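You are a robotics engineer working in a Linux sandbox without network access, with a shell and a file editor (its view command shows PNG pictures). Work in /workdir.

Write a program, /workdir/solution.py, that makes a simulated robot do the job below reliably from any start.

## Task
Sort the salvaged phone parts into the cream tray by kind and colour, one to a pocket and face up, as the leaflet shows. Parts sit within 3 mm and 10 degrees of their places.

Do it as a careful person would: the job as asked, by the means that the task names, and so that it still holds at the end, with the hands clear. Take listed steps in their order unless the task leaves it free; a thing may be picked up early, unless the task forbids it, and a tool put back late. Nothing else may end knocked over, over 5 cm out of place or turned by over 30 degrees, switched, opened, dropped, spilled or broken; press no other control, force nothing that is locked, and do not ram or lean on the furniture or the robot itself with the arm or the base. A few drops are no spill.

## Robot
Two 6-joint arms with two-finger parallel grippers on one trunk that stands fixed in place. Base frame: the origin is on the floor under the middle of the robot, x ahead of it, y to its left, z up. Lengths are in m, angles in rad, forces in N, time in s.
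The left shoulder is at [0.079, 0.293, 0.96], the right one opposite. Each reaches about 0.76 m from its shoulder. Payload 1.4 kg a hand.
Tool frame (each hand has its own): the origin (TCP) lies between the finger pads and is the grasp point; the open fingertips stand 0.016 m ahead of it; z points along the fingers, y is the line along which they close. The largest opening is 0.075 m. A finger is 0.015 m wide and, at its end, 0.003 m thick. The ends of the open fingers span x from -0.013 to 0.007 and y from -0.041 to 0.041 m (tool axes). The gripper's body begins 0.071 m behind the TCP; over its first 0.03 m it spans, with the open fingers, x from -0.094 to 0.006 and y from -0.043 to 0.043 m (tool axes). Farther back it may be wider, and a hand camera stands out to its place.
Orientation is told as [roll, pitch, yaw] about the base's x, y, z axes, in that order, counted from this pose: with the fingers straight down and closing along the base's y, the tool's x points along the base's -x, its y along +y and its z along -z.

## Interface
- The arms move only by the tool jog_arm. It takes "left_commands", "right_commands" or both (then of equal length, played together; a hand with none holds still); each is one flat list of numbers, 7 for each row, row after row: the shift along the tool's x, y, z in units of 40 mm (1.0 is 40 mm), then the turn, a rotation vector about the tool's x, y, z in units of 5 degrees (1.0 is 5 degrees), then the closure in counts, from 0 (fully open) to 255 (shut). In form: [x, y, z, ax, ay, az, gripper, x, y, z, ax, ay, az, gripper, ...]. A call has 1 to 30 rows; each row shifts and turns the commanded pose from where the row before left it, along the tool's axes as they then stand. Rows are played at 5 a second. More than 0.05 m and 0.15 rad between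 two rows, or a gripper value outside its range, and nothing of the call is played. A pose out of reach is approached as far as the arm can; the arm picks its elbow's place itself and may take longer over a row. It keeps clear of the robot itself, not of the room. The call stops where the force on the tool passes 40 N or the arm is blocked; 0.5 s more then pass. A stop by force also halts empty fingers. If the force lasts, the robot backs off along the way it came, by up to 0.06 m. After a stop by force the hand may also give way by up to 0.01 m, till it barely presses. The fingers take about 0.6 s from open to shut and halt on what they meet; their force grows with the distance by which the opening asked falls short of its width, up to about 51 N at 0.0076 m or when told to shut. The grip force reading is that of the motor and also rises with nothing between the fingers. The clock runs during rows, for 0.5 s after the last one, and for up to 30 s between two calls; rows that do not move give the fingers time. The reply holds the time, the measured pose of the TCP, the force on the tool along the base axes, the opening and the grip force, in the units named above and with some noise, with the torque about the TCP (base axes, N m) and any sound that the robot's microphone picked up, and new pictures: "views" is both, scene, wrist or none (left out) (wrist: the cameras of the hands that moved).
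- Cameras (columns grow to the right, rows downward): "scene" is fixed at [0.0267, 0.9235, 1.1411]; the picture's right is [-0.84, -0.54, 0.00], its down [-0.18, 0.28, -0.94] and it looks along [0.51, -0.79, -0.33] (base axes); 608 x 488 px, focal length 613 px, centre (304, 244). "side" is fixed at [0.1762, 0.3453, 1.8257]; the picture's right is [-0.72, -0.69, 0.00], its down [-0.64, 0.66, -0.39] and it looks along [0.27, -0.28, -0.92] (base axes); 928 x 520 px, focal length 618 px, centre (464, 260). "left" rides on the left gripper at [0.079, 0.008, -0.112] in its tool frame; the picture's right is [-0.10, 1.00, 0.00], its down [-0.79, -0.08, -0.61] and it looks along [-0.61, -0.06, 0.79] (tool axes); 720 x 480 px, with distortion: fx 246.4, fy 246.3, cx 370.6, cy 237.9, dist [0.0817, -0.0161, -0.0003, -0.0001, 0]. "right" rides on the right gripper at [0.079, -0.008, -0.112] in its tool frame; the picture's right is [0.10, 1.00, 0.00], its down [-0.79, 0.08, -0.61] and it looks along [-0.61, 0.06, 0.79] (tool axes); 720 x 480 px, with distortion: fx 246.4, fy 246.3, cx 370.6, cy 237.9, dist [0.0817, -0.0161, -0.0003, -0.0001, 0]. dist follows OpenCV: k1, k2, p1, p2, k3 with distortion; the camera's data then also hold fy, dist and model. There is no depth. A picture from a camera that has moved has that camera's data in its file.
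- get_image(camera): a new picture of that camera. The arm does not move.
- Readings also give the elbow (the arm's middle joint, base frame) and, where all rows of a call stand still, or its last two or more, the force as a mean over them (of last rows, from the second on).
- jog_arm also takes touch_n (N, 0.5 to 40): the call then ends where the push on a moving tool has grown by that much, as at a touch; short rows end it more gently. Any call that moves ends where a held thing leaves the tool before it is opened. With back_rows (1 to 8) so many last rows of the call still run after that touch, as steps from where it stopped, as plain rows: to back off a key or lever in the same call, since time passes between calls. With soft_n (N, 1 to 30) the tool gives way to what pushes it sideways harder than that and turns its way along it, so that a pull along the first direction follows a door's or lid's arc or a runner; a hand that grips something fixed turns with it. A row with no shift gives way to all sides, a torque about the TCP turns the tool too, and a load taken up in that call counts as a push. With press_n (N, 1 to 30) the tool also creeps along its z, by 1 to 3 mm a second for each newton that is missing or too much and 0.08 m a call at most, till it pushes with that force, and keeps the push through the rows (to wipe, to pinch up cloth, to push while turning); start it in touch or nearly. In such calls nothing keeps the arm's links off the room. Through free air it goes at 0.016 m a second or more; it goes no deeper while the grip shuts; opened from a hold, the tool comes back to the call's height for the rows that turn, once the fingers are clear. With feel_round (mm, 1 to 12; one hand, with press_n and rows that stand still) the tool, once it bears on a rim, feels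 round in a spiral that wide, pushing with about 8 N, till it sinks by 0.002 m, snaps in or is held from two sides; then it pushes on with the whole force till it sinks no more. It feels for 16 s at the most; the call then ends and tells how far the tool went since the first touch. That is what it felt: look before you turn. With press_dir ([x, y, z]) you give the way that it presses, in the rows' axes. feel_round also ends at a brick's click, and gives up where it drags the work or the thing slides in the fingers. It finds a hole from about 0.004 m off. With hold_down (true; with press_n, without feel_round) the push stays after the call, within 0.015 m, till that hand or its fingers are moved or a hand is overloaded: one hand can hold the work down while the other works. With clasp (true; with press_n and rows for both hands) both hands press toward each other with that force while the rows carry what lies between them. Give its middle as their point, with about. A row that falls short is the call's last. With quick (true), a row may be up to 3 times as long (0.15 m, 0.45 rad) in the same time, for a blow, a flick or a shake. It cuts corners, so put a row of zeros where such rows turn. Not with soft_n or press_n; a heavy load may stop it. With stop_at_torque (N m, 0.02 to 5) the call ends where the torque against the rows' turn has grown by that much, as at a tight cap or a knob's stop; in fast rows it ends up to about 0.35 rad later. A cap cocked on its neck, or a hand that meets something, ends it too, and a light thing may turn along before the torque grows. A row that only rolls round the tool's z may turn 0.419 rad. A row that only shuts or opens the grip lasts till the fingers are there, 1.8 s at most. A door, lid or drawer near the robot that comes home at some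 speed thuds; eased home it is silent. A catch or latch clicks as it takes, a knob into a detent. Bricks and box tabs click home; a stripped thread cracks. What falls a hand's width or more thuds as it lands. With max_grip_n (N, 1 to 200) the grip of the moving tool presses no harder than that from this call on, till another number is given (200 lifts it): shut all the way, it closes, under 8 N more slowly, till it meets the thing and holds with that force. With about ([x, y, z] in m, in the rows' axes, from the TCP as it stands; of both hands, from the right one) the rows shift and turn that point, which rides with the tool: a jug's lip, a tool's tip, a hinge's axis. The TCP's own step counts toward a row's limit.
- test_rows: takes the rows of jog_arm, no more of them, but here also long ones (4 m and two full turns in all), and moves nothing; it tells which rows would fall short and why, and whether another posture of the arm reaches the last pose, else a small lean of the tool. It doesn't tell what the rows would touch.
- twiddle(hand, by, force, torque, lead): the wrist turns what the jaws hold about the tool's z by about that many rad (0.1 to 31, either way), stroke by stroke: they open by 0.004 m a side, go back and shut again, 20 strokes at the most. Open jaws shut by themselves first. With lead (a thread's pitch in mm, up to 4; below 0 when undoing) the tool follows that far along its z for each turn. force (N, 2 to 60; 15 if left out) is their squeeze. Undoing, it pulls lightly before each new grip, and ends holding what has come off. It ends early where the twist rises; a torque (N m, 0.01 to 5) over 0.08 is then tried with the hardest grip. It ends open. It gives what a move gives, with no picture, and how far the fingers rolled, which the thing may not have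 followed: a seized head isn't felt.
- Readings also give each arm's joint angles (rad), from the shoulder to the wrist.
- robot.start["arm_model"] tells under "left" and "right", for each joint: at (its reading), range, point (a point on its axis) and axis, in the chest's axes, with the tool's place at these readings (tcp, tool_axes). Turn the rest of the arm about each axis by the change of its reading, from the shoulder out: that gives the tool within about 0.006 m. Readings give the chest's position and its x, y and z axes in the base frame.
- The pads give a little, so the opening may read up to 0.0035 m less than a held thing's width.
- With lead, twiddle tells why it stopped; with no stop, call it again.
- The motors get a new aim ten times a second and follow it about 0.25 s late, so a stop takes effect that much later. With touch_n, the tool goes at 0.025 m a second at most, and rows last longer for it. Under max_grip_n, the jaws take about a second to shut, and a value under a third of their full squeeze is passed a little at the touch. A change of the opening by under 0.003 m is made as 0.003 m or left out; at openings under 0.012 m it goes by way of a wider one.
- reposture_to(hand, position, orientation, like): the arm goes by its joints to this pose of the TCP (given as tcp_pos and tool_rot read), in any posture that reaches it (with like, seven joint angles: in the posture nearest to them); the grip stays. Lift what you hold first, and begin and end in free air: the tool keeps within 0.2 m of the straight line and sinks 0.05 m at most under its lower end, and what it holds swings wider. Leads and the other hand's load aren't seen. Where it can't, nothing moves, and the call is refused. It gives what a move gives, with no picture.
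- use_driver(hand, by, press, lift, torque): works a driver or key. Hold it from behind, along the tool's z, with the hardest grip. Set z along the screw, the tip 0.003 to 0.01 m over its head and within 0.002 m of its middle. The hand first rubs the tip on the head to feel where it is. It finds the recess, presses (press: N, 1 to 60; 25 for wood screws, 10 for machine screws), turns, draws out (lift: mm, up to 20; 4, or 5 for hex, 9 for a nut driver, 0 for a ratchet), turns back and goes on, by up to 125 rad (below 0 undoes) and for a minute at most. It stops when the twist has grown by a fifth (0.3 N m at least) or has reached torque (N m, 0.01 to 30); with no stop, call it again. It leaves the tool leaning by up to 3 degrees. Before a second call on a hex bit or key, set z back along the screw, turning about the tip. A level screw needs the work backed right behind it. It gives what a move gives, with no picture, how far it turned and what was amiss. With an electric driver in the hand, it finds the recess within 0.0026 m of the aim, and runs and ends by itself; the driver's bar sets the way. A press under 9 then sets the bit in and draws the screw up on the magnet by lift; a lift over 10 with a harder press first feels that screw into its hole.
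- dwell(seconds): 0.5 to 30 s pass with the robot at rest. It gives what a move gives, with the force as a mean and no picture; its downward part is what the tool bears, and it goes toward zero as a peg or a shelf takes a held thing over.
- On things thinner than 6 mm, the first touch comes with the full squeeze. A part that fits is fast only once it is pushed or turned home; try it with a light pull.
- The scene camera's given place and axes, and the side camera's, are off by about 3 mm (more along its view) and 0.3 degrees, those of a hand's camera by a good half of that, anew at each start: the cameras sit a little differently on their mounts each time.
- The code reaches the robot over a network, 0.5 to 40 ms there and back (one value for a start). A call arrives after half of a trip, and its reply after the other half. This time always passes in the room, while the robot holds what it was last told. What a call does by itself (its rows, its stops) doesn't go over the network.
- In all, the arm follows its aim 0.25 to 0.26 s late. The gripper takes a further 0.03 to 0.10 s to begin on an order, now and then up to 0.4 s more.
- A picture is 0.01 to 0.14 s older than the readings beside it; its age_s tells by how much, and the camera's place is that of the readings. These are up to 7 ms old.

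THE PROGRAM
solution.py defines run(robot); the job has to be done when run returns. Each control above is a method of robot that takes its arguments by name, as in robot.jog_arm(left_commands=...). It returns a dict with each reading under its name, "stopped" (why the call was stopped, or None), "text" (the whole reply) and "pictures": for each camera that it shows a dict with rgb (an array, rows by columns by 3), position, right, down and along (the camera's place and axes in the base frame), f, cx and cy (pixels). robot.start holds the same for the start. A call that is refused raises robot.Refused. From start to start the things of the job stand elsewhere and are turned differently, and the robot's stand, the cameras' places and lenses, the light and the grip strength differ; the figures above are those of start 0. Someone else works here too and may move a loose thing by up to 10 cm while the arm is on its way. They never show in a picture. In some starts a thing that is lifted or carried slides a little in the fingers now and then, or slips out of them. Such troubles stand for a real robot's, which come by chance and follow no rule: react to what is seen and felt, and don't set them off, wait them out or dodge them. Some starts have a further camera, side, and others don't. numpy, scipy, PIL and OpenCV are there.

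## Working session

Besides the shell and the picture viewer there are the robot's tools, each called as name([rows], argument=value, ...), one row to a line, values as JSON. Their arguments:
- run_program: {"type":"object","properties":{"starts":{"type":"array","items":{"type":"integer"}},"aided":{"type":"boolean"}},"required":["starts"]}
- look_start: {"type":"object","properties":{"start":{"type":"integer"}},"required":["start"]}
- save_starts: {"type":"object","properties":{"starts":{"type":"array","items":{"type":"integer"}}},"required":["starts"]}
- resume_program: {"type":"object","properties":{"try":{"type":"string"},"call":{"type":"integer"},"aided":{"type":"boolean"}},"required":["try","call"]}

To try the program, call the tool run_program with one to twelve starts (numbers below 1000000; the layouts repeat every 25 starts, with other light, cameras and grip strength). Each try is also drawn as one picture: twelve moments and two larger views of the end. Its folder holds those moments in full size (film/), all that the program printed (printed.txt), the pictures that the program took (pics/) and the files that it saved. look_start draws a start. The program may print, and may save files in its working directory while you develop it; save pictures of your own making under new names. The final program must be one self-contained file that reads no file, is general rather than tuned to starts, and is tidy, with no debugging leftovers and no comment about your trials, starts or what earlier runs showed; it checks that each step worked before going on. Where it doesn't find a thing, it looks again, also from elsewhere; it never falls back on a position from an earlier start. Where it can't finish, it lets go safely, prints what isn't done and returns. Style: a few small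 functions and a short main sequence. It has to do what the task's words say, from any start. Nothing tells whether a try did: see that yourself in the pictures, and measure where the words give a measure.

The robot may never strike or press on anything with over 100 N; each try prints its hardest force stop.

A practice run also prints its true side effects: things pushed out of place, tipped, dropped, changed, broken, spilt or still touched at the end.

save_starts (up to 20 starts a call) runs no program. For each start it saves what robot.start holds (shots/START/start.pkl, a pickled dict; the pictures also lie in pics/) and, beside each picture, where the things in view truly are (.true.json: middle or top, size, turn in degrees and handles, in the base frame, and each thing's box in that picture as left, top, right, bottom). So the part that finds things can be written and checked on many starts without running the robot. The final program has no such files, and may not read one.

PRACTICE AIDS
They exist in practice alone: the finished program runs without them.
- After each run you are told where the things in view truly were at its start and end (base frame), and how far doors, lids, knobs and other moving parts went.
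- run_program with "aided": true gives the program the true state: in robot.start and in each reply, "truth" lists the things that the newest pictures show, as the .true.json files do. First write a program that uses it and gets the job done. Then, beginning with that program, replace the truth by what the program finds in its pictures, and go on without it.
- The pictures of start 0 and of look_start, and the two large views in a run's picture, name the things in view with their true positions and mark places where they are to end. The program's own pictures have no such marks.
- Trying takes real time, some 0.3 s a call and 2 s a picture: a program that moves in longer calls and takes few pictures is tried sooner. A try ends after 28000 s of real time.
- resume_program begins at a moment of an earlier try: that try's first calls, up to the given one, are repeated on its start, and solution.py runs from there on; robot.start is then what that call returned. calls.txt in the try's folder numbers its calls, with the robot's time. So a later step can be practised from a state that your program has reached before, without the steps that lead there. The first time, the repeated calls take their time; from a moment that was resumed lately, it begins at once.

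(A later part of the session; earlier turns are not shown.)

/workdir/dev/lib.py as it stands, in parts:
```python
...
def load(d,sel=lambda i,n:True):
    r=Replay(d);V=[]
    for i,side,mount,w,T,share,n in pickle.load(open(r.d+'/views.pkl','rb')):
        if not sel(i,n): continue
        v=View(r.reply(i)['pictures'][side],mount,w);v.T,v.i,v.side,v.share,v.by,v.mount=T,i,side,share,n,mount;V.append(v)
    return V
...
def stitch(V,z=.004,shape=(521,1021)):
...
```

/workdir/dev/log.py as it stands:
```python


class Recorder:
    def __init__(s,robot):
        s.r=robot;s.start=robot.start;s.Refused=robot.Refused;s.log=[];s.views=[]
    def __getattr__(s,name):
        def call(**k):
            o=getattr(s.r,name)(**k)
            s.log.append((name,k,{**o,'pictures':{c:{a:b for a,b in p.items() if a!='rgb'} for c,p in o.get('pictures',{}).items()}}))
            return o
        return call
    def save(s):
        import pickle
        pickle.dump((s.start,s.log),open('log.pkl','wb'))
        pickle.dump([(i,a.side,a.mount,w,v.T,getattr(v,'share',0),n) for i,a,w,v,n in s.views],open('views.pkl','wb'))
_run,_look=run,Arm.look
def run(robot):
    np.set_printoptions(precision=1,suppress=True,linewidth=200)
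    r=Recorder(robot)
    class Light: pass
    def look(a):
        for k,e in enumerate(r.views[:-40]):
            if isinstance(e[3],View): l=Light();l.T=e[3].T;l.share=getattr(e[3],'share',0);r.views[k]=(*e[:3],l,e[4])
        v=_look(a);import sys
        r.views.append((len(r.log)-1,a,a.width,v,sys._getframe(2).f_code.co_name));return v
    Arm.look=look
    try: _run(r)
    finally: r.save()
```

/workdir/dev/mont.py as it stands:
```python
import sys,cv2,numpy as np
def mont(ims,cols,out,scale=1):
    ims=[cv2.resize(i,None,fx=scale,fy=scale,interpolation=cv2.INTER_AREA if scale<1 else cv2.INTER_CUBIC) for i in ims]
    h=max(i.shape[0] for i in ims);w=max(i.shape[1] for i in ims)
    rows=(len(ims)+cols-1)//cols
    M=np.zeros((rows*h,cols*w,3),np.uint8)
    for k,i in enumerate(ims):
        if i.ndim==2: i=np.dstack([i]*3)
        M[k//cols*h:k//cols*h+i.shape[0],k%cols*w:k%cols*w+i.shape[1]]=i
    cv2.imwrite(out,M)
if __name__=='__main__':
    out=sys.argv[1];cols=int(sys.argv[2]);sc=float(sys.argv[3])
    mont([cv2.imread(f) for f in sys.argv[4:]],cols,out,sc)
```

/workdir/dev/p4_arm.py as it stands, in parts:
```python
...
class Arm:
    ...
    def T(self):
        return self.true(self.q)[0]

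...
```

```bash
cd /workdir/dev; ls -la; wc -l p*.py x_survey.py log.py lib.py; cat p1_geometry.py
```

```text
total 264864
drwxr-xr-x 3 agent agent      4096 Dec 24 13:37 .
drwxr-xr-x 7 agent agent      4096 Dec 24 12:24 ..
drwxr-xr-x 2 agent agent      4096 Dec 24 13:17 __pycache__
-rw-r--r-- 1 agent agent       649 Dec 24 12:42 a1.py
-rw-r--r-- 1 agent agent       693 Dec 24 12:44 a2.py
-rw-r--r-- 1 agent agent       567 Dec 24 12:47 a3.py
-rw-r--r-- 1 agent agent       611 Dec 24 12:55 a4.py
-rw-r--r-- 1 agent agent       684 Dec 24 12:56 a5.py
-rw-r--r-- 1 agent agent      1789 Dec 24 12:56 a6.py
-rw-r--r-- 1 agent agent      1391 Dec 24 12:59 a7.py
-rw-r--r-- 1 agent agent 127245559 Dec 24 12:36 allviews.pkl
-rw-r--r-- 1 agent agent  98331472 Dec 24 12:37 allviews2.pkl
-rw-r--r-- 1 agent agent       493 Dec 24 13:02 b1.py
-rw-r--r-- 1 agent agent       684 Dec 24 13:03 b2.py
-rw-r--r-- 1 agent agent       556 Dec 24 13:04 b3.py
-rw-r--r-- 1 agent agent      1584 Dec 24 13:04 b4.py
-rw-r--r-- 1 agent agent      1335 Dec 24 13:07 c1.py
-rw-r--r-- 1 agent agent      1387 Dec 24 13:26 c10.py
-rw-r--r-- 1 agent agent       882 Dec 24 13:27 c11.py
-rw-r--r-- 1 agent agent       966 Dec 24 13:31 c12.py
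-rw-r--r-- 1 agent agent       739 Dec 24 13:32 c13.py
-rw-r--r-- 1 agent agent       427 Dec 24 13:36 c14.py
-rw-r--r-- 1 agent agent      2229 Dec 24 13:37 c15.py
-rw-r--r-- 1 agent agent       254 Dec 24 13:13 c2.py
-rw-r--r-- 1 agent agent       565 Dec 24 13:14 c3.py
-rw-r--r-- 1 agent agent       724 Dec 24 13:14 c4.py
-rw-r--r-- 1 agent agent       731 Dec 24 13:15 c5.py
-rw-r--r-- 1 agent agent       724 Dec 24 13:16 c6.py
-rw-r--r-- 1 agent agent       877 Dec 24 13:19 c7.py
-rw-r--r-- 1 agent agent       867 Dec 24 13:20 c8.py
-rw-r--r-- 1 agent agent      1033 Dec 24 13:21 c9.py
-rw-r--r-- 1 agent agent     17087 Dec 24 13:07 core.py
-rw-r--r-- 1 agent agent     17087 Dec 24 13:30 core_old.py
-rw-r--r-- 1 agent agent      3743 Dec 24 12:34 edge.py
-rw-r--r-- 1 agent agent     32160 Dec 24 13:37 fits.pkl
-rw-r--r-- 1 agent agent       932 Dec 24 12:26 geo.py
-rw-r--r-- 1 agent agent       965 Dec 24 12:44 jarm.py
-rw-r--r-- 1 agent agent      1518 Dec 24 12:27 kin.py
-rw-r--r-- 1 agent agent   5140577 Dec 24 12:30 leaf.png
-rw-r--r-- 1 agent agent      1571 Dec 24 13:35 lib.py
-rw-r--r-- 1 agent agent      1116 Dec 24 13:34 log.py
-rw-r--r-- 1 agent agent   1310520 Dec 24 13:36 m1.png
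-rw-r--r-- 1 agent agent   1318573 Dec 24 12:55 m2.png
-rw-r--r-- 1 agent agent   1671638 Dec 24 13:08 m5.png
-rw-r--r-- 1 agent agent   1435624 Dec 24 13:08 m6.png
-rw-r--r-- 1 agent agent      2909 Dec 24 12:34 mask_left.png
-rw-r--r-- 1 agent agent      2888 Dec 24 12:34 mask_right.png
-rw-r--r-- 1 agent agent       639 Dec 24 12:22 mont.py
-rw-r--r-- 1 agent agent      4949 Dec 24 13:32 p1_geometry.py
-rw-r--r-- 1 agent agent      9329 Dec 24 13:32 p2_vision.py
-rw-r--r-- 1 agent agent      1739 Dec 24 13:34 p3_tray.py
-rw-r--r-- 1 agent agent      8350 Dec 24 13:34 p4_arm.py
-rw-r--r-- 1 agent agent      1241 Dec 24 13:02 replay.py
-rw-r--r-- 1 agent agent       198 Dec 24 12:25 rot.py
-rw-r--r-- 1 agent agent       502 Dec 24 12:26 t1.py
-rw-r--r-- 1 agent agent      2300 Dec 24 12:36 t10.py
-rw-r--r-- 1 agent agent      3376 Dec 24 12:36 t11.py
-rw-r--r-- 1 agent agent      1616 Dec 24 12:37 t12.py
-rw-r--r-- 1 agent agent       651 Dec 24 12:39 t13.py
-rw-r--r-- 1 agent agent       716 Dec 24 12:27 t2.py
-rw-r--r-- 1 agent agent       248 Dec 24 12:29 t3.py
-rw-r--r-- 1 agent agent      2208 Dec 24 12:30 t4.py
-rw-r--r-- 1 agent agent       534 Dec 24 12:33 t5.py
-rw-r--r-- 1 agent agent      1336 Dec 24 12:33 t6.py
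-rw-r--r-- 1 agent agent      1034 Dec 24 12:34 t7.py
-rw-r--r-- 1 agent agent      2069 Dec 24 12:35 t8.py
-rw-r--r-- 1 agent agent      1368 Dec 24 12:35 t9.py
-rw-r--r-- 1 agent agent  34402573 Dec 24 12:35 trayviews.pkl
-rw-r--r-- 1 agent agent       620 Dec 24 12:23 truth.py
-rw-r--r-- 1 agent agent      1523 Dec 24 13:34 x_survey.py
-rw-r--r-- 1 agent agent      1467 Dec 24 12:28 xarm.py
  140 p1_geometry.py
  170 p2_vision.py
   31 p3_tray.py
  167 p4_arm.py
   36 x_survey.py
   28 log.py
   28 lib.py
  600 total
"""Sorts the phone parts into the tray. All places are in the tray's frame, whose origin is the middle of its floor."""
from dataclasses import dataclass
from itertools import product

import cv2
import numpy as np
from scipy.spatial.transform import Rotation

MM = 1e-3
norm, inv = np.linalg.norm, np.linalg.inv


# ---------------------------------------------------------------- geometry

def turn(v):
    return Rotation.from_rotvec(v).as_matrix()


def pose(p, R=np.eye(3)):
    T = np.eye(4)
    T[:3, :3], T[:3, 3] = R, p
    return T


def level(p, yaw=0.0):
    return pose(p, turn([0, 0, yaw]))


def heading(T):
    return np.arctan2(-T[0, 1], T[1, 1])


def apply(T, P):
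    return P @ T[:3, :3].T + T[:3, 3]


def moved(T, d):
    return pose(T[:3, 3] + d[:3], turn(d[3:]) @ T[:3, :3])


def raised(T, dz):
    return pose([0, 0, dz]) @ T


def diff(A, B):
    return np.r_[(A - B)[:3, 3], Rotation.from_matrix(A[:3, :3] @ B[:3, :3].T).as_rotvec()]


def gap(A, B):
    return norm((A - B)[:2, 3])


def rect(x0, x1, y0, y1):
    return np.array([(x0, y0), (x1, y0), (x1, y1), (x0, y1)], float)


def disc(r, x=0, y=0, n=16):
    a = (np.arange(n) + 0.5) * 2 * np.pi / n
    return np.c_[x + r * np.cos(a), y + r * np.sin(a)]


def rounded(x, y, r):
    corners = disc(r, n=24)
    return corners + np.sign(corners) * [x - r, y - r]


def edges(poly, z, depth=0, line=0, step=2.0):
    """Edge points of a polygon in mm: place, tangent, depth of the side below it, 1 for a printed line."""
    rows = []
    for a, b in zip(poly, np.roll(poly, -1, 0)):
        n = max(1, int(norm(b - a) / step))
        rows += [[*(a + (b - a) * (i + 0.5) / n) * MM, z * MM, *(b - a) / norm(b - a), 0, depth * MM, line] for i in range(n)]
    return np.array(rows)


def placed(T, E):
    return np.c_[apply(T, E[:, :3]), E[:, 3:6] @ T[:3, :3].T, E[:, 6:]]


def paint(canvas, poly, T, value):
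    """Fills a polygon (mm, in the frame T) on a map with a pixel for each mm and the origin at its middle."""
    xy = (poly @ T[:2, :2].T + T[:2, 3] / MM + np.array(canvas.shape) // 2)[:, ::-1]
    return cv2.fillPoly(canvas, [(xy * 16).round().astype(np.int32)], float(value), shift=4)


# ---------------------------------------------------------------- the things on the table (sizes in mm)

@dataclass(eq=False)
class Kind:
    name: str
    size: tuple
    outline: np.ndarray
    edges: np.ndarray
    mark: np.ndarray
    tinted: np.ndarray
    holes: tuple = ()
    symmetry: int = 1
    grip_at: float = 0


BOARD_OUTLINE = np.array([(-11.5, -19.8), (-8.5, -22), (2, -22), (2, -12), (11.5, -12), (11.5, 4), (8, 4), (8, 15), (3, 15), (3, 22), (-11.5, 22)])
SHIELD, PORT, WINDOW = rect(-10.4, -2.3, 14.1, 21.7), rect(-11.5, -4.1, -4.5, 4.5), rect(-5.4, 5.4, -15.3, 0.8)
BOARD = Kind('board', (23, 44, 3.3), BOARD_OUTLINE,
             np.vstack([edges(BOARD_OUTLINE, 1, 1), edges(SHIELD, 2.5), edges(PORT, 3.3), edges(disc(2.2, -7.5, -9.5, 8), 1.5)]),
             edges(rect(-5.72, 5.72, -10.95, 10.95), 0, step=3.7), BOARD_OUTLINE, (SHIELD, PORT), grip_at=-3.5)
HOLDER = Kind('holder', (15, 36, 2), rect(-7.3, 7.3, -18, 18),
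              np.vstack([edges(rect(-7.3, 7.3, -18, 18), 1.5, 1.5), edges(WINDOW[::-1], 1.5, 1.5)]),
              edges(rect(-3.8, 3.8, -8.95, 8.95), 0, step=3.5), rect(-7.3, 7.3, -18, 18), (WINDOW,))
BEZEL = Kind('bezel', (32, 32, 3), rounded(16, 16, 9),
             np.vstack([edges(rounded(16, 16, 9), 2, 2), edges(disc(9.6, n=24), 3)]),
             edges(disc(7.44), 0, line=1), disc(9.6), symmetry=4)
MODULE = Kind('module', (14, 14, 8), rect(-7, 7, -7, 7),
              np.vstack([edges(rect(-6.6, 6.6, -6.6, 6.6), 7), edges(rect(-6.8, 6.8, -6.8, 6.8), 7, 7), edges(disc(4.7), 8), edges(disc(2.3, n=8), 8)]),
              edges(disc(2.8), 0, line=1), disc(4.7), symmetry=4)


@dataclass(eq=False)
class Part:
    """A part where it lies, or as a pocket is to hold it. T is the middle of its underside."""
    kind: Kind
    colour: str
    T: np.ndarray
    trust: float = 1

    def __str__(self):
        return self.kind.name if self.kind.symmetry > 1 else f'{self.colour} {self.kind.name}'

    def like(self, other):
        return self.kind is other.kind and self.colour == other.colour


POCKETS = [Part(kind, colour, pose([x * MM, y * MM, 0])) for kind, colour, x, y in (
    [(BOARD, c, x, y) for c, y in (('blue', 100.3), ('green', 0), ('black', -100.3)) for x in (86.9, 47.8)]
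    + [(HOLDER, c, x, y) for c, x in (('red', -7.35), ('yellow', -42.45), ('purple', -77.55)) for y in (-65.2, -124.35)]
    + [(BEZEL, 'black', x, y) for x in (-17.4, -68.55) for y in (43.1, -3.05)]
    + [(MODULE, 'black', x, y) for x in (-17.4, -68.55) for y in (135.5, 97.3)])]
TABLE, WALL = -7 * MM, 3 * MM
RIM = rounded(114.5, 173.5, 30)
DIVIDERS = [rect(18, 24.5, -165, 165), rect(-108, 20, 70, 76.5), rect(-108, 20, -35.5, -29)]
MAT, RIBS = rounded(160, 95, 12), [rect(-148, 148, y - 9, y + 9) for y in (-46, 46)]
```

```bash
cd /workdir/dev; cat p2_vision.py; cat p3_tray.py
```

```text
# ---------------------------------------------------------------- pictures

def finger_edges(width):
    lines = np.array([[(-11, 0.05, 9.3), (-26, 0.45, -7.5)], [(6.3, 3.9, 9), (6.3, 7.6, -11)], [(6.3, 10.3, -19), (6.3, 19.6, -41)]]) * MM
    return np.array([[*(a + (b - a) * t), *(b - a) / norm(b - a), 0, 0] for side in (1, -1)
                     for a, b in (lines + [0, width / 2, 0]) * [1, side, 1] for t in np.linspace(0, 1, 12)])


def gripper_hulls(width):
    finger = np.array([(7, 0, 16), (7, 4, 16), (-8, 0, 15), (7, 9, -14), (-30, 0, -14)]) * MM
    root = np.array([(7, 0, -14), (7, 9, -14), (-30, 0, -14), (7, 26, -57), (7, 26, -75), (-60, 0, -45), (-60, 0, -75), (7, 0, -75)]) * MM
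    body = np.array(list(product((12, -94), (-50, 50), (-70, -150)))) * MM
    return [(h + [0, width / 2, 0]) * [1, s, 1] for h in (finger, root) for s in (1, -1)] + [body]


def sample(img, uv):
    uv = uv.astype(np.float32)
    return cv2.remap(img, uv[..., 0], uv[..., 1], cv2.INTER_CUBIC if img.dtype == np.float32 else cv2.INTER_NEAREST)


class View:
    """A hand camera's picture, with its pose T and a mask of what the gripper leaves free."""

    def __init__(self, picture, mount=None, width=0):
        axes = np.array([picture[k] for k in ('right', 'down', 'along')]).T
        self.lens, self.T = picture, pose(picture['position'], Rotation.from_matrix(axes).as_matrix())
        self.img = cv2.GaussianBlur(picture['rgb'].astype(np.float32), (0, 0), 0.6)
        self.free = np.ones(self.img.shape[:2], np.uint8)
        for hull in gripper_hulls(width) if mount is not None else []:
            cv2.fillConvexPoly(self.free, cv2.convexHull(self.pixels(hull, mount).round().astype(np.int32)), 0)
        self.free = cv2.erode(self.free, np.ones((3, 3)), borderValue=0)

    def pixels(self, P, T=None):
        T = self.T if T is None else T
        q = (P - T[:3, 3]) @ T[:3, :3]
        x, y = np.moveaxis(q[..., :2] / np.maximum(q[..., 2:], 1e-2), -1, 0)
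        k1, k2, p1, p2, _ = self.lens['dist']
        r2 = np.minimum(x * x + y * y, 3.6)
        d = 1 + k1 * r2 + k2 * r2 * r2
        x, y = x * d + 2 * p1 * x * y + p2 * (r2 + 2 * x * x), y * d + p1 * (r2 + 2 * y * y) + 2 * p2 * x * y
        return np.stack([self.lens['f'] * x + self.lens['cx'], self.lens['fy'] * y + self.lens['cy']], -1)

    def shows(self, E):
        """The share of these points that is in sight."""
        return sample(self.free, self.pixels(E[None, :, :3])).mean()

    def from_above(self, middle, shape):
        """The picture as a map of the level plane through middle, a pixel to the mm, and where that map is of use."""
        xs, ys = ((np.arange(n) - n // 2) * MM for n in shape)
        P = middle + np.stack(np.broadcast_arrays(xs[:, None], ys, 0), -1)
        uv = self.pixels(P)
        return np.maximum(sample(self.img, uv), 0), sample(self.free, uv) * (norm(P - self.T[:3, 3], axis=2) < 0.3)

    def profiles(self, E, T, shifts):
        """Edge strength across each visible model edge, and how far a change of T shifts that edge."""
        P, t = E[:, :3].copy(), E[:, 3:6]
        facing = ((apply(inv(T), self.T[:3, 3]) - P) * np.cross(t, [0, 0, 1])).sum(1) > 0
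        P[:, 2] -= facing * E[:, 6]
        P = apply(T, P)
        uv = self.pixels(P)
        D = np.stack([self.pixels(P + step) - uv for step in np.eye(3) * 1e-5], 2) * 1e5
        n = np.einsum('ijk,ik->ij', D, t @ T[:3, :3].T)[:, ::-1] * [1, -1]
        n /= norm(n, axis=1, keepdims=True) + 1e-12
        g = np.einsum('ij,ijk->ik', n, D)
        across = np.arange(shifts[0] - 2, shifts[-1] + 2.1, 0.5)
        colours = sample(self.img, uv[:, None] + across[:, None] * n[:, None])
        step = norm(colours[:, 5:-3] - colours[:, 3:-5], axis=2)
        line = (colours[:, 8:] + colours[:, :-8] - 2 * colours[:, 4:-4]).mean(2)
        seen = sample(self.free, uv[None])[0] > 0
        return np.where(E[:, 7:] > 0, np.maximum(line, 0), step)[seen], np.c_[g, np.cross(P - T[:3, 3], g)][seen]


def search(S, J, shifts, sigma):
    """The change of pose, sampled within about sigma, that puts the most edges on strong ones."""
    S, best, dice = S / (S + 30), np.zeros(6), np.random.default_rng(0)
    for spread in (1.3, 0.5, 0.25, 0.12):
        D = best + dice.normal(size=(800, 6)) * sigma * spread
        D[0] = best
        k = np.clip((D @ J.T - shifts[0]) * 2 + 0.5, 0, len(shifts) - 1).astype(int)
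        best = D[(S[np.arange(len(S)), k].mean(1) - 0.002 * ((D / sigma) ** 2).sum(1)).argmax()]
    return best


def nearest_peaks(S, shifts):
    peaks = np.where((S[:, 1:-1] >= S[:, 2:]) & (S[:, 1:-1] > S[:, :-2]), S[:, 1:-1], 0)
    i, k = np.arange(len(S)), (peaks * np.exp(-(shifts[1:-1] / shifts[-1]) ** 2)).argmax(1)
    a, b, c = S[i, k], S[i, k + 1], S[i, k + 2]
    return shifts[k + 1] + 0.25 * np.clip((a - c) / np.minimum(a - 2 * b + c, -1e-6), -1, 1), np.clip((peaks[i, k] - 6) / 14, 0, 1)


def fit(E, prior, views, sigma, reaches=(8, 3, 2, 1.5)):
    """Moves an edge model onto the pictures. Gives its pose, the share of edges that agree, and the information matrix."""
    T, sigma = prior, np.array(sigma)
    stiffness = np.diag(sigma ** -2)
    for reach in reaches:
        shifts = np.arange(-reach, reach + 0.1, 0.5)
        S, J = (np.vstack(a) for a in zip(*[view.profiles(E, T, shifts) for view in views]))
        if len(S) < 8:
            return prior, 0, np.zeros((6, 6))
        if reach > 4:
            T = moved(T, search(S, J, shifts, sigma))
            continue
        e, weight = nearest_peaks(S, shifts)
        d = np.zeros(6)
        for scale in (0.6, 0.4, 0.3, 0.25):
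            w = weight / (1 + ((e - J @ d) / (scale * reach)) ** 2) ** 2 / 0.5 ** 2
            H = J.T @ (w[:, None] * J)
            d = np.linalg.solve(H + stiffness, J.T @ (w * e) - stiffness @ diff(T, prior))
        T = moved(T, d)
    return T, (weight * np.exp(-((e - J @ d) / 0.7) ** 2)).sum() / max(len(S), 20), H


# ---------------------------------------------------------------- finding things

LYING = [0.002, 0.002, 0.002, 0.05, 0.05, 0.12]
HUES = {BOARD: {'blue': (-0.6, 0.45), 'green': (-0.5, -0.6), 'black': (0.05, 0)},
        HOLDER: {'red': (1.3, 0.2), 'yellow': (0.25, -0.9), 'purple': (0.55, 0.7)}}


def matches(feature, valid, poly, holes, yaws, least):
    """Poses on a map at which the feature is high in a shape and low around it, with their correlation, the best first."""
    half, scores = int(norm(poly, axis=1).max() + 4), []
    feature, valid = (cv2.copyMakeBorder(m.astype(np.float32), *[half] * 4, cv2.BORDER_CONSTANT) for m in (feature, valid))
    for yaw in yaws:
        T = level([0, 0, 0], yaw)
        shape = paint(np.zeros((2 * half + 1,) * 2, np.float32), poly, T, 1)
        window = cv2.dilate(shape, np.ones((7, 7)))
        for hole in holes:
            paint(shape, hole, T, 0)
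        n = window.sum()
        shape = (shape - shape.sum() / n) * window
        both, mean, square = (cv2.matchTemplate(m, t / n, cv2.TM_CCORR) for m, t in ((feature, shape), (feature, window), (feature ** 2, window)))
        scores.append(both / np.sqrt((square - mean ** 2 + 0.02) * (shape ** 2).sum() / n))
    best, which = np.max(scores, 0) * valid[half:-half, half:-half], np.argmax(scores, 0)
    peaks = np.argwhere((best == cv2.dilate(best, np.ones((13, 13)))) & (best > least))
    return [(level([*(p - np.array(best.shape) // 2) * MM, 0], yaws[which[*p]]), best[*p]) for p in sorted(peaks, key=lambda p: -best[*p])]


def colour_of(kind, view, T):
    if kind not in HUES:
        return 'black'
    spots = np.array([(x * MM, y * MM, MM) for x in (-2, 0, 2, 4) for y in (6, 8, 10, 12)])
    logs = np.log(np.median(sample(view.img, view.pixels(apply(T, spots)[None]))[0], 0) + 12)
    return min(HUES[kind], key=lambda colour: norm(logs[::2] - logs[1] - HUES[kind][colour]))


def find_parts(view, height, kinds=(BOARD, HOLDER, BEZEL, MODULE)):
    """The parts that a picture seems to show. height gives the height of the ground at a point."""
    eye, found = view.T[:3, 3], []
    middle = np.r_[eye[:2] + 0.1 * view.T[:2, 2], 0.003]
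    img, valid = view.from_above(middle, (341, 421))
    red, green, blue = np.moveaxis(np.log(img + 12), 2, 0)
    for kind, feature in ((BOARD, -blue), (BOARD, 3 * (blue - green)), (HOLDER, red - np.minimum(green, blue)), (BEZEL, -green), (MODULE, -green)):
        if kind not in kinds or not valid.any():
            continue
        feature = np.where(valid, feature - np.median(feature[valid > 0]), 0)
        yaws = np.radians(np.arange(0, 360, 12)) if kind.symmetry == 1 else [0]
        for T, score in matches(feature, valid, kind.tinted, kind.holes, yaws, 0.45)[:12]:
            ray, top = middle + T[:3, 3] - eye, kind.size[2] * MM
            p = middle + T[:3, 3]
            for _ in range(2):
                p = eye + ray * (height(p) + top - eye[2]) / ray[2]
            starts = [heading(T)] if kind.symmetry == 1 else np.radians([0, 22, 45, 68])
            T, share, _ = max((fit(kind.edges, level(p - [0, 0, top], a), [view], LYING, (5, 3, 2, 1.5)) for a in starts), key=lambda f: f[1])
            if view.shows(placed(T, kind.edges)) > 0.85:
                found.append(Part(kind, colour_of(kind, view, T), T, share * score))
                found[-1].dbg = share, score
    return found


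LABELS = {'blue': (-1.1, -0.6, -0.1), 'green': (-1, -0.4, -1), 'black': (-1.4, -1.3, -1.2),
          'red': (-0.2, -1.3, -1.1), 'yellow': (0, -0.2, -0.8), 'purple': (-0.5, -0.9, -0.1)}
MARKS = np.vstack([placed(pocket.T, pocket.kind.mark) for pocket in POCKETS])


def find_tray(view):
    """The tray's pose in a picture, from its coloured labels, or None."""
    tint = np.log((view.img + 8) / (cv2.medianBlur(view.lens['rgb'], 41) + 8.0))
    count, blobs, stats, centres = cv2.connectedComponentsWithStats((tint.min(2) < -0.45) * view.free)
    pairs = []
    for i in range(1, count):
        if 15 < stats[i, 4] < 1500:
            colour = np.median(tint[blobs == i], 0)
            name = max(LABELS, key=lambda c: colour @ LABELS[c] / norm(LABELS[c]))
            pairs += [(*pocket.T[:3, 3], *centres[i]) for pocket in POCKETS[:12] if pocket.colour == name]
    if len(pairs) < 10:
        return None
    P, uv = np.hsplit(np.array(pairs), [3])
    K = np.array([[view.lens['f'], 0, view.lens['cx']], [0, view.lens['fy'], view.lens['cy']], [0, 0, 1]])
    dice, best = np.random.default_rng(0), (4, None)
    for _ in range(4000):
        pick = dice.choice(len(P), 3, replace=False)
        for r, t in zip(*cv2.solveP3P(P[pick], uv[pick], K, np.array(view.lens['dist']), cv2.SOLVEPNP_AP3P)[1:]):
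            T = view.T @ pose(t.ravel(), turn(np.nan_to_num(r.ravel())))
            if np.trace(T[:3, :3]) > 2.93 and abs(T[2, 3]) < 0.06:
                best = max(best, (np.exp(-((view.pixels(apply(T, P)) - uv) ** 2).sum(1) / 9).sum(), T), key=lambda b: b[0])
    if best[1] is not None:
        T, share, _ = fit(MARKS, best[1], [view], [0.002] * 3 + [0.01] * 3, (6, 3, 2, 1.5))
        return T if share > 0.55 else None
```

```bash
cd /workdir/dev; cat p4_arm.py; cat x_survey.py; cat log.py; cat lib.py; cat truth.py; cat c15.py
```

```text
# ---------------------------------------------------------------- arms

JOINTS = [0, 1, 3, 4, 5, 6]
DOWN = np.diag([-1.0, 1.0, -1.0])
TIP = np.array([0.007, 0, 0.016])  # the lowest corner of the fingers, in the tool's frame
WIDE = 0.075
LAG_UP, LAG_DOWN = np.array([6, 15, 9, 6, 6, 7]) * MM, np.array([6, 21, 9, 8, 6, 7]) * MM  # how far friction keeps each joint behind its aim
BACKLASH = 0.0033
# An arm's reading errors: six joint offsets, the hand's pose on the wrist, the size of the backlash, the place of the base.
ERROR_SIGMA = np.r_[[0.015] * 6, [0.005] * 3, [0.04] * 3, 0.4, 0.2, 0.2, 0.005]
MODEL_NOISE = np.diag(np.square([0.0008] * 3 + [0.0035] * 3))


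def hand(tip, yaw=0.0, lean=0.0):
    """The tool's pose with the fingertips at tip, pointing down and, by lean, ahead."""
    R = turn([0, 0, yaw]) @ turn([0, -lean, 0]) @ DOWN
    return pose(np.asarray(tip) - R @ TIP, R)


class Arm:
    """One arm. It learns from its camera where the hand truly is, and allows for friction when it moves."""

    def __init__(self, robot, side):
        self.robot, self.side, self.sign = robot, side, 1 if side == 'left' else -1
        model = robot.start['arm_model'][side]
        chest = pose(robot.start['chest position'], Rotation.from_matrix(np.array(robot.start['chest axes']).T).as_matrix())
        self.zero, self.limits = np.array(model['at'])[JOINTS], np.array(model['range'])[JOINTS]
        self.points, self.axes = apply(chest, np.array(model['point'])[JOINTS]), np.array(model['axis'])[JOINTS] @ chest[:3, :3].T
        self.axes /= norm(self.axes, axis=1, keepdims=True)
        self.tool = chest @ pose(model['tcp'], Rotation.from_matrix(np.array(model['tool_axes']).T).as_matrix())
        self.errors, self.doubt = np.r_[np.zeros(15), -0.727], np.diag(ERROR_SIGMA ** 2)
        self.fix, self.slack, self.opening, self.q = np.eye(4), 0.0, WIDE, self.zero
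        self.read(robot.start)
        self.aim = self.q
        self.mount = self.given_mount = inv(self.forward(self.q)[0]) @ View(robot.start['pictures'][side]).T

    def forward(self, q):
        T, axes, points = np.eye(4), [], []
        for R, axis, point in zip(turn(self.axes * (q - self.zero)[:, None]), self.axes, self.points):
            axes.append(T[:3, :3] @ axis)
            points.append(apply(T, point))
            T = T @ pose(point - R @ point, R)
        T = T @ self.tool
        return T, np.hstack([np.cross(axes, T[:3, 3] - points), axes]).T

    def model(self, q, slack, errors):
        T, J = self.forward(q + errors[:6] + np.eye(6)[0] * slack * (1 + errors[12]))
        return pose(errors[13:]) @ T @ moved(np.eye(4), errors[6:12]), J

    def true(self, q):
        T, J = self.model(q, self.slack, self.errors)
        return self.fix @ T, J

    @property
    def T(self):
        return self.true(self.q)[0]

    @property
    def base(self):
        return self.errors[13:]

    def solve(self, T, place, q):
        for _ in range(15):
            F, J = place(q)
            e = diff(T, F)
            if abs(e).max() < 2e-5:
                return q
            d = np.linalg.solve(J.T @ J + 1e-6 * np.eye(6), J.T @ e)
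            q = np.clip(q + d / max(1, abs(d).max() / 0.7), *self.limits.T)

    def joints(self, T, bend=0.5):
        """The readings at which the hand is truly at T with the elbow bent, as a straight arm sways. None if out of reach."""
        dx, dy = (T[:3, 3] - self.base - self.points[0])[:2]
        azimuth = np.arctan2(dy, dx)
        q = self.solve(T, self.true, np.array([azimuth, 0.8, 1.4, 0.8, 1.57, (azimuth - heading(T) + np.pi) % (2 * np.pi) - np.pi]))
        if q is not None and q[2] > bend and (abs(q - self.limits.mean(1)) < np.ptp(self.limits, axis=1) / 2 - bend / 8).all():
            return q

    def reaches(self, *poses):
        return all(self.joints(T, 0.7) is not None for T in poses)

    def read(self, reply):
        T = pose(reply[self.side + '_tcp_pos'], Rotation.from_euler('xyz', reply[self.side + '_tool_rot']).as_matrix() @ DOWN)
        rough = np.array(reply[self.side + '_joint angles'])[JOINTS]
        q = self.solve(T, self.forward, rough)
        q = rough if q is None else q
        self.slack = np.clip(self.slack + self.q[0] - q[0], -BACKLASH, BACKLASH)
        self.q, self.width = q, reply[self.side + '_grip_width']

    def jog(self, steps, **options):
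        rows = [float(v) for step in steps for v in (*step, 255 * (1 - self.opening / WIDE))]
        reply = self.robot.jog_arm(**{self.side + '_commands': rows}, views='none', **options)
        self.read(reply)
        if reply['stopped']:
            self.aim = self.q
        return not reply['stopped']

    def drive(self, aim):
        """Takes the commanded pose to that of the joint angles aim, with an even rise or fall. False if the arm was stopped."""
        A, B = self.forward(self.aim)[0], self.forward(aim)[0]
        n = int(max(norm((B - A)[:3, 3]) / 0.03, abs(aim - self.aim).sum() / 0.14)) + 1
        path = [self.forward(q)[0] for q in np.linspace(self.aim, aim, n + 1)]
        path = [raised(T, z - T[2, 3]) for T, z in zip(path, np.linspace(A[2, 3], B[2, 3], n + 1))]
        steps = [diff(inv(a) @ b, np.eye(4)) / ([0.04] * 3 + [np.radians(5)] * 3) for a, b in zip(path, path[1:] + [B])]
        self.aim = aim
        return all(self.jog(steps[i:i + 30]) for i in range(0, len(steps), 30))

    def step(self, change):
        """Turns the joints by change, allowing for their friction."""
        way = np.sign(change) * (abs(change) > 0.0015)
        lag = (LAG_UP - LAG_DOWN + way * (LAG_UP + LAG_DOWN)) / 2
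        done = self.drive(self.q + change + lag)
        if done:
            self.aim = self.aim + 0.5 * abs(way) * (self.q + lag - self.aim)
        return done

    def go(self, T, within=0.008, tries=6):
        for _ in range(tries):
            q = self.joints(T)
            if q is None or not self.step(q - self.q):
                return False
            if norm(diff(T, self.T)[:3]) < within:
                return True
        return False

    def look(self):
        view = View(self.robot.get_image(camera=self.side)['pictures'][self.side], self.mount, self.width)
        q = self.solve(view.T @ inv(self.given_mount), self.forward, self.q)
        view.q, view.slack = self.q if q is None else q, self.slack
        view.T = self.model(view.q, view.slack, self.errors)[0] @ self.mount
        return view

    def find_fingers(self, view):
        """Sets where the camera sits on the hand, from the outlines of the open fingers."""
        bare = View(view.lens)
        bare.T = self.given_mount
        T, share, _ = fit(finger_edges(self.width), np.eye(4), [bare], [0.002] * 3 + [0.003] * 3, (9, 3, 2, 1.5))
        if share > 0.6:
            view.T = view.T @ inv(self.mount) @ inv(T) @ self.given_mount
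            self.mount = inv(T) @ self.given_mount
        return share > 0.6

    def learn(self, view, T, H):
        """Updates the reading errors from a picture that showed the hand at T, with information H."""
        noise, errors = inv(H + np.eye(6)) + MODEL_NOISE, self.errors
        for _ in range(4):
            F = self.model(view.q, view.slack, errors)[0]
            J = np.array([diff(self.model(view.q, view.slack, errors + d)[0], F) * 1e5 for d in np.eye(16) * 1e-5]).T
            gain = self.doubt @ J.T @ inv(J @ self.doubt @ J.T + noise)
            before, errors = errors, self.errors + gain @ (diff(T, F) + J @ (errors - self.errors))
            if abs(errors - before).max() < 0.005:
                break
        self.errors, self.doubt = errors, self.doubt - gain @ J @ self.doubt

    def localise(self, view, landmarks):
        """Sets the camera's pose from the readings and the landmarks in the picture. True if these were seen."""
        centre = pose((view.T @ inv(self.mount))[:3, 3])
        T, share, H = fit(placed(inv(centre), landmarks), centre, [view], [0.0025] * 3 + [0.008] * 3, (12, 5, 3, 2, 1.5))
        seen = centre @ inv(T) @ view.T @ inv(self.mount)
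        if share > 0.5:
            self.learn(view, seen, H)
        F = self.model(view.q, view.slack, self.errors)[0]
        T = moved(F, np.linalg.solve(H + inv(MODEL_NOISE) / 2, H @ diff(seen, F)) * (share > 0.5))
        view.T, view.share, self.fix = T @ self.mount, share, T @ inv(F)
        return share > 0.5


def park(arm):
    arm.go(raised(arm.T, max(0, 0.1 - arm.T[2, 3])), 0.02)
    arm.go(hand(arm.base + [0.27, 0.45 * arm.sign, 0.9]), 0.03)


def calibrate(arm):
    for x, y, z in ((0.42, 0.05 + 0.08 * arm.sign, 0.93), (0.40, 0.05, 0.86), (0.36, 0.1 * arm.sign, 0.9), (0.46, 0.14 * arm.sign, 0.9)):
        arm.go(hand(arm.base + [x, y, z], 0, 0.15), 0.02)
        view = arm.look()
        T = find_tray(view) if arm.find_fingers(view) else None
        print(arm.side, None if T is None else diff(T, np.eye(4)) * 1e3)
        if T is not None:
            view.T = inv(T) @ view.T
            if arm.localise(view, MARKS):
                return True
    return False


def run(robot):
    np.set_printoptions(precision=1, suppress=True, linewidth=200)
    L, R = arms = [Arm(robot, s) for s in ('left', 'right')]
    park(R)
    for arm, ys in ((L, (0.03, 0.2, 0.36)), (R, (-0.09, -0.26, -0.42))):
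        calibrate(arm)
        for k, y in enumerate(ys):
            for x in (-0.15, -0.05, 0.04, 0.11)[:4 if k else 3][::(-1) ** k]:
                T = next((T for z in (0.06,) for lean in np.arange(max(0, 5 * (x - 0.01)), 0.8, 0.05) if arm.reaches(T := hand([x, y, z], 0, lean))), None)
                if T is None or not arm.go(T, 0.012):
                    print('fail', arm.side, x, y, T is None)
                    continue
                view = arm.look()
                if not arm.localise(view, MARKS):
                    print('unseen', arm.side, x, y, view.share, view.shows(MARKS))
        park(arm)


class Recorder:
    def __init__(s,robot):
        s.r=robot;s.start=robot.start;s.Refused=robot.Refused;s.log=[];s.views=[]
    def __getattr__(s,name):
        def call(**k):
            o=getattr(s.r,name)(**k)
            s.log.append((name,k,{**o,'pictures':{c:{a:b for a,b in p.items() if a!='rgb'} for c,p in o.get('pictures',{}).items()}}))
            return o
        return call
    def save(s):
        import pickle
        pickle.dump((s.start,s.log),open('log.pkl','wb'))
        pickle.dump([(i,a.side,a.mount,w,v.T,getattr(v,'share',0),n) for i,a,w,v,n in s.views],open('views.pkl','wb'))
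_run,_look=run,Arm.look
def run(robot):
    np.set_printoptions(precision=1,suppress=True,linewidth=200)
    r=Recorder(robot)
    class Light: pass
    def look(a):
        for k,e in enumerate(r.views[:-40]):
            if isinstance(e[3],View): l=Light();l.T=e[3].T;l.share=getattr(e[3],'share',0);r.views[k]=(*e[:3],l,e[4])
        v=_look(a);import sys
        r.views.append((len(r.log)-1,a,a.width,v,sys._getframe(2).f_code.co_name));return v
    Arm.look=look
    try: _run(r)
    finally: r.save()
import pickle,glob,time,sys,os
from mont import mont
from replay import Replay
exec(''.join(open(f).read() for f in sorted(glob.glob('/workdir/dev/p[0-9]_*.py'))))
np.set_printoptions(precision=1,suppress=True,linewidth=200)
def load(d,sel=lambda i,n:True):
    r=Replay(d);V=[]
    for i,side,mount,w,T,share,n in pickle.load(open(r.d+'/views.pkl','rb')):
        if not sel(i,n): continue
        v=View(r.reply(i)['pictures'][side],mount,w);v.T,v.i,v.side,v.share,v.by,v.mount=T,i,side,share,n,mount;V.append(v)
    return V
def u8(im): return np.ascontiguousarray(np.clip(im[...,::-1],0,255).astype(np.uint8))
def stitch(V,z=.004,shape=(521,1021)):
    best=None
    for v in V:
        im,ok=v.from_above(np.array([0,0,z]),shape)
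        xs,ys=((np.arange(n)-n//2)*MM for n in shape);D=v.T[:3,3]-np.stack(np.broadcast_arrays(xs[:,None],ys,z),-1)
        w=ok*D[...,2]/norm(D,axis=2)**3
        if best is None: best,out=w,im*ok[...,None]
        m=w>best;out[m]=im[m];best=np.maximum(best,w)
    return u8(out[::-1,::-1])
def draw(im,v,E,T,c=(0,255,0),s=1):
    P=E[:,:3].copy();facing=((apply(inv(T),v.T[:3,3])-P)*np.cross(E[:,3:6],[0,0,1])).sum(1)>0;P[:,2]-=facing*E[:,6]
    for p in v.pixels(apply(T,P)): cv2.circle(im,tuple(((p+.5)*s-.5).round().astype(int)),0 if s<3 else 1,c,-1)
def crop(v,p,half=45,s=4,models=()):
    im=u8(cv2.resize(v.lens['rgb'],None,fx=s,fy=s,interpolation=cv2.INTER_CUBIC))
    for E,T,c in models: draw(im,v,E,T,c,s)
    c=v.pixels(np.asarray(p));return cv2.getRectSubPix(im,(2*half*s,)*2,(float(round(c[0]*s)),float(round(c[1]*s))))
import json,glob
import numpy as np
def things(s):
    out={}
    for f in glob.glob(f'/workdir/shots/{s}/pics/*.true.json'):
        for t in json.load(open(f))['things']:
            out[(t['name'],tuple(t['centre']))]=t
    return list(out.values())
if __name__=='__main__':
  for s in range(25):
    T=things(s)
    import collections
    print(s,collections.Counter(t['name'] for t in T))
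    if s<3:
        for t in sorted(T,key=lambda t:(t['name'],t['centre'])): print('   ',{k:v for k,v in t.items() if k!='box'})
    else:
        print('   ',[(t['centre'],t['yaw']) for t in T if t['name']=='camera module'])
from lib import *
from truth import things
K={'board':BOARD,'holder':HOLDER,'bezel':BEZEL,'module':MODULE}
OFF={29:(.48,.06),35:(.53,.005),39:(.48,.016),43:(.43,.067),45:(.53,.011),47:(.53,.011)}
out=[]
for s,off in OFF.items():
    V=load('015_start%d'%s);off=np.array(off);TT=[t for t in things(s-25) if t['name'].split()[-1] in K]
    D=[]
    for t in TT:
        k=K[t['name'].split()[-1]];z=t['centre'][2]
        if z>.733 or (k is MODULE and round(z,3) not in(.724,.727)): continue
        z0={.724:-.007,.727:-.004}[round(z,3)] if k is MODULE else .003
        P=level(np.r_[np.array(t['centre'][:2])-off,z0],np.radians(t['yaw']+90))
        for v in V:
            if v.shows(placed(P,k.edges))<1 or norm(v.T[:3,3]-P[:3,3])>.24: continue
            T,sh,_=fit(k.edges,P,[v],[.003,.003,.001,.02,.02,.03],(12,5,3,2,1.5))
            if sh>.5: out.append((s,v.i,k.name,T,sh,z0));D.append(T[:2,3]-P[:2,3])
    print(s,len(D),np.median(D,0)*1e3,np.std(D,0)*1e3)
pickle.dump(out,open('fits.pkl','wb'))
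for k in K: print(k,[np.round(np.percentile([o[4] for o in out if o[2]==k],[10,50,90])*100)],sum(o[2]==k for o in out))
# colour regression for boards
VV={s:{v.i:v for v in load('015_start%d'%s)} for s in OFF}
import collections;R=collections.defaultdict(list)
sh=paint(np.zeros((61,61),np.float32),BOARD.tinted,np.eye(4),1);win=cv2.dilate(sh,np.ones((7,7)))>0
for h in BOARD.holes: paint(sh,h,np.eye(4),0)
for s,i,k,T,share,z0 in out:
    if k not in('board','holder'): continue
    v=VV[s][i];g=(np.arange(61)-30)*MM;X=apply(T,np.stack(np.broadcast_arrays(g[:,None],g,.001),-1));L=np.log(np.maximum(sample(v.img,v.pixels(X)),0)+12)
    c=colour_of(K[k],v,T);m=np.median(L[28:35,36:43].reshape(-1,3),0);R[k,c].append((L[win],m))
for (k,c),Ls in R.items():
    ch=np.array([m[::2]-m[1] for L,m in Ls]);print(k,c,len(Ls),(np.percentile(ch,[0,50,100],axis=0)*100).round().tolist())
    if k!='board': continue
    A=np.vstack([L-L.mean(0) for L,m in Ls]);y=np.tile(sh[win]-sh[win].mean(),len(Ls));w=np.linalg.lstsq(A,y,rcond=None)[0]
    for ww in(w,[0,0,-1],[-1,0,0],[0,-1,0],[0,-1,1],[-.3,-1,.8],[0,-1,.7],[-1,-1,1]): print('  ',np.array(ww)*10,np.percentile([np.corrcoef(L@ww,sh[win])[0,1] for L,m in Ls],[0,10,50])*100)
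```

```bash
cd /workdir/dev; cat replay.py mont.py; cat > d1.py <<'E'
from lib import *
V=load('015_start35')
cv2.imwrite('m1.png',cv2.resize(stitch(V),None,fx=1.7,fy=1.7,interpolation=cv2.INTER_CUBIC))
for v in V: print(v.i,v.side,round(v.share,2),v.T[:3,3]*1e3)
E
rm -f m1.png; python d1.py
```

```text
import pickle,glob,cv2,numpy as np
class Replay:
    class Refused(Exception): pass
    def __init__(s,d):
        s.d=d=glob.glob(f'/workdir/runs/{d}')[-1] if not d.startswith('/') else d
        s.start,s.log=pickle.load(open(d+'/log.pkl','rb'));s.i=0;s.files={};n=0
        F=sorted(glob.glob(d+'/pics/*.png'),key=lambda f:int(f.split('/')[-1].split('_')[0]));F=[f for f in F if '/000_' not in f]
        for i,(name,k,o) in enumerate(s.log):
            for c in o['pictures']: s.files[i,c]=F[n] if n<len(F) else None;n+=1
    def reply(s,i):
        name,k,o=s.log[i];return {**o,'pictures':{c:{**p,'rgb':np.ascontiguousarray(cv2.imread(s.files[i,c])[...,::-1])} for c,p in o['pictures'].items()}}
    def __getattr__(s,name):
        def call(**k):
            if s.i>=len(s.log) or s.log[s.i][0]!=name: raise RuntimeError(f'replay diverged at {s.i}')
            s.i+=1;return s.reply(s.i-1)
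        return call
def views(d,M):
    r=Replay(d);A={h:M.Arm(r,h) for h in('left','right')};V=[]
    for i,(name,k,o) in enumerate(r.log):
        if name=='get_image': r.i=i;V.append(A[k['camera']].look());V[-1].i=i
        elif name=='jog_arm':
            for h in A:
                if h+'_commands' in k: A[h].read(o)
    return r,A,V
import sys,cv2,numpy as np
def mont(ims,cols,out,scale=1):
    ims=[cv2.resize(i,None,fx=scale,fy=scale,interpolation=cv2.INTER_AREA if scale<1 else cv2.INTER_CUBIC) for i in ims]
    h=max(i.shape[0] for i in ims);w=max(i.shape[1] for i in ims)
    rows=(len(ims)+cols-1)//cols
    M=np.zeros((rows*h,cols*w,3),np.uint8)
    for k,i in enumerate(ims):
        if i.ndim==2: i=np.dstack([i]*3)
        M[k//cols*h:k//cols*h+i.shape[0],k%cols*w:k%cols*w+i.shape[1]]=i
    cv2.imwrite(out,M)
if __name__=='__main__':
    out=sys.argv[1];cols=int(sys.argv[2]);sc=float(sys.argv[3])
    mont([cv2.imread(f) for f in sys.argv[4:]],cols,out,sc)
3 left 0.87 [-203.5  124.7  319.6]
5 left 0.9 [-222.9   37.5  186. ]
7 left 0.94 [-137.    36.1  181.9]
9 left 0.89 [-81.3  39.  147.7]
11 left 0.9 [-16.9 209.7 135.3]
13 left 0.91 [-65.1 209.6 169.7]
15 left 0.89 [-124.1  209.3  190.9]
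17 left 0.83 [-221.1  205.4  189.3]
19 left 0.74 [-224.7  368.5  191.7]
21 left 0.88 [-122.   367.9  188.4]
23 left 0.86 [-61.4 365.5 169.3]
25 left 0 [-14.6 367.4 141.9]
30 right 0.97 [-212.2  -36.   315.4]
32 right 0.95 [-224.   -97.2  196.7]
34 right 0.98 [-139.9  -98.9  178. ]
36 right 0.95 [-88.3 -96.7 137.9]
38 right 0.79 [ -20.8 -266.9  132.1]
40 right 0.97 [ -68.8 -270.2  163. ]
42 right 0.97 [-122.9 -265.7  189.4]
44 right 0.86 [-227.5 -269.7  192.1]
46 right 0.92 [-226.  -425.9  188.9]
48 right 0.95 [-124.  -429.7  189.2]
50 right 0 [ -68.8 -427.   165. ]
52 right 0 [ -26.3 -425.8  126.3]
```

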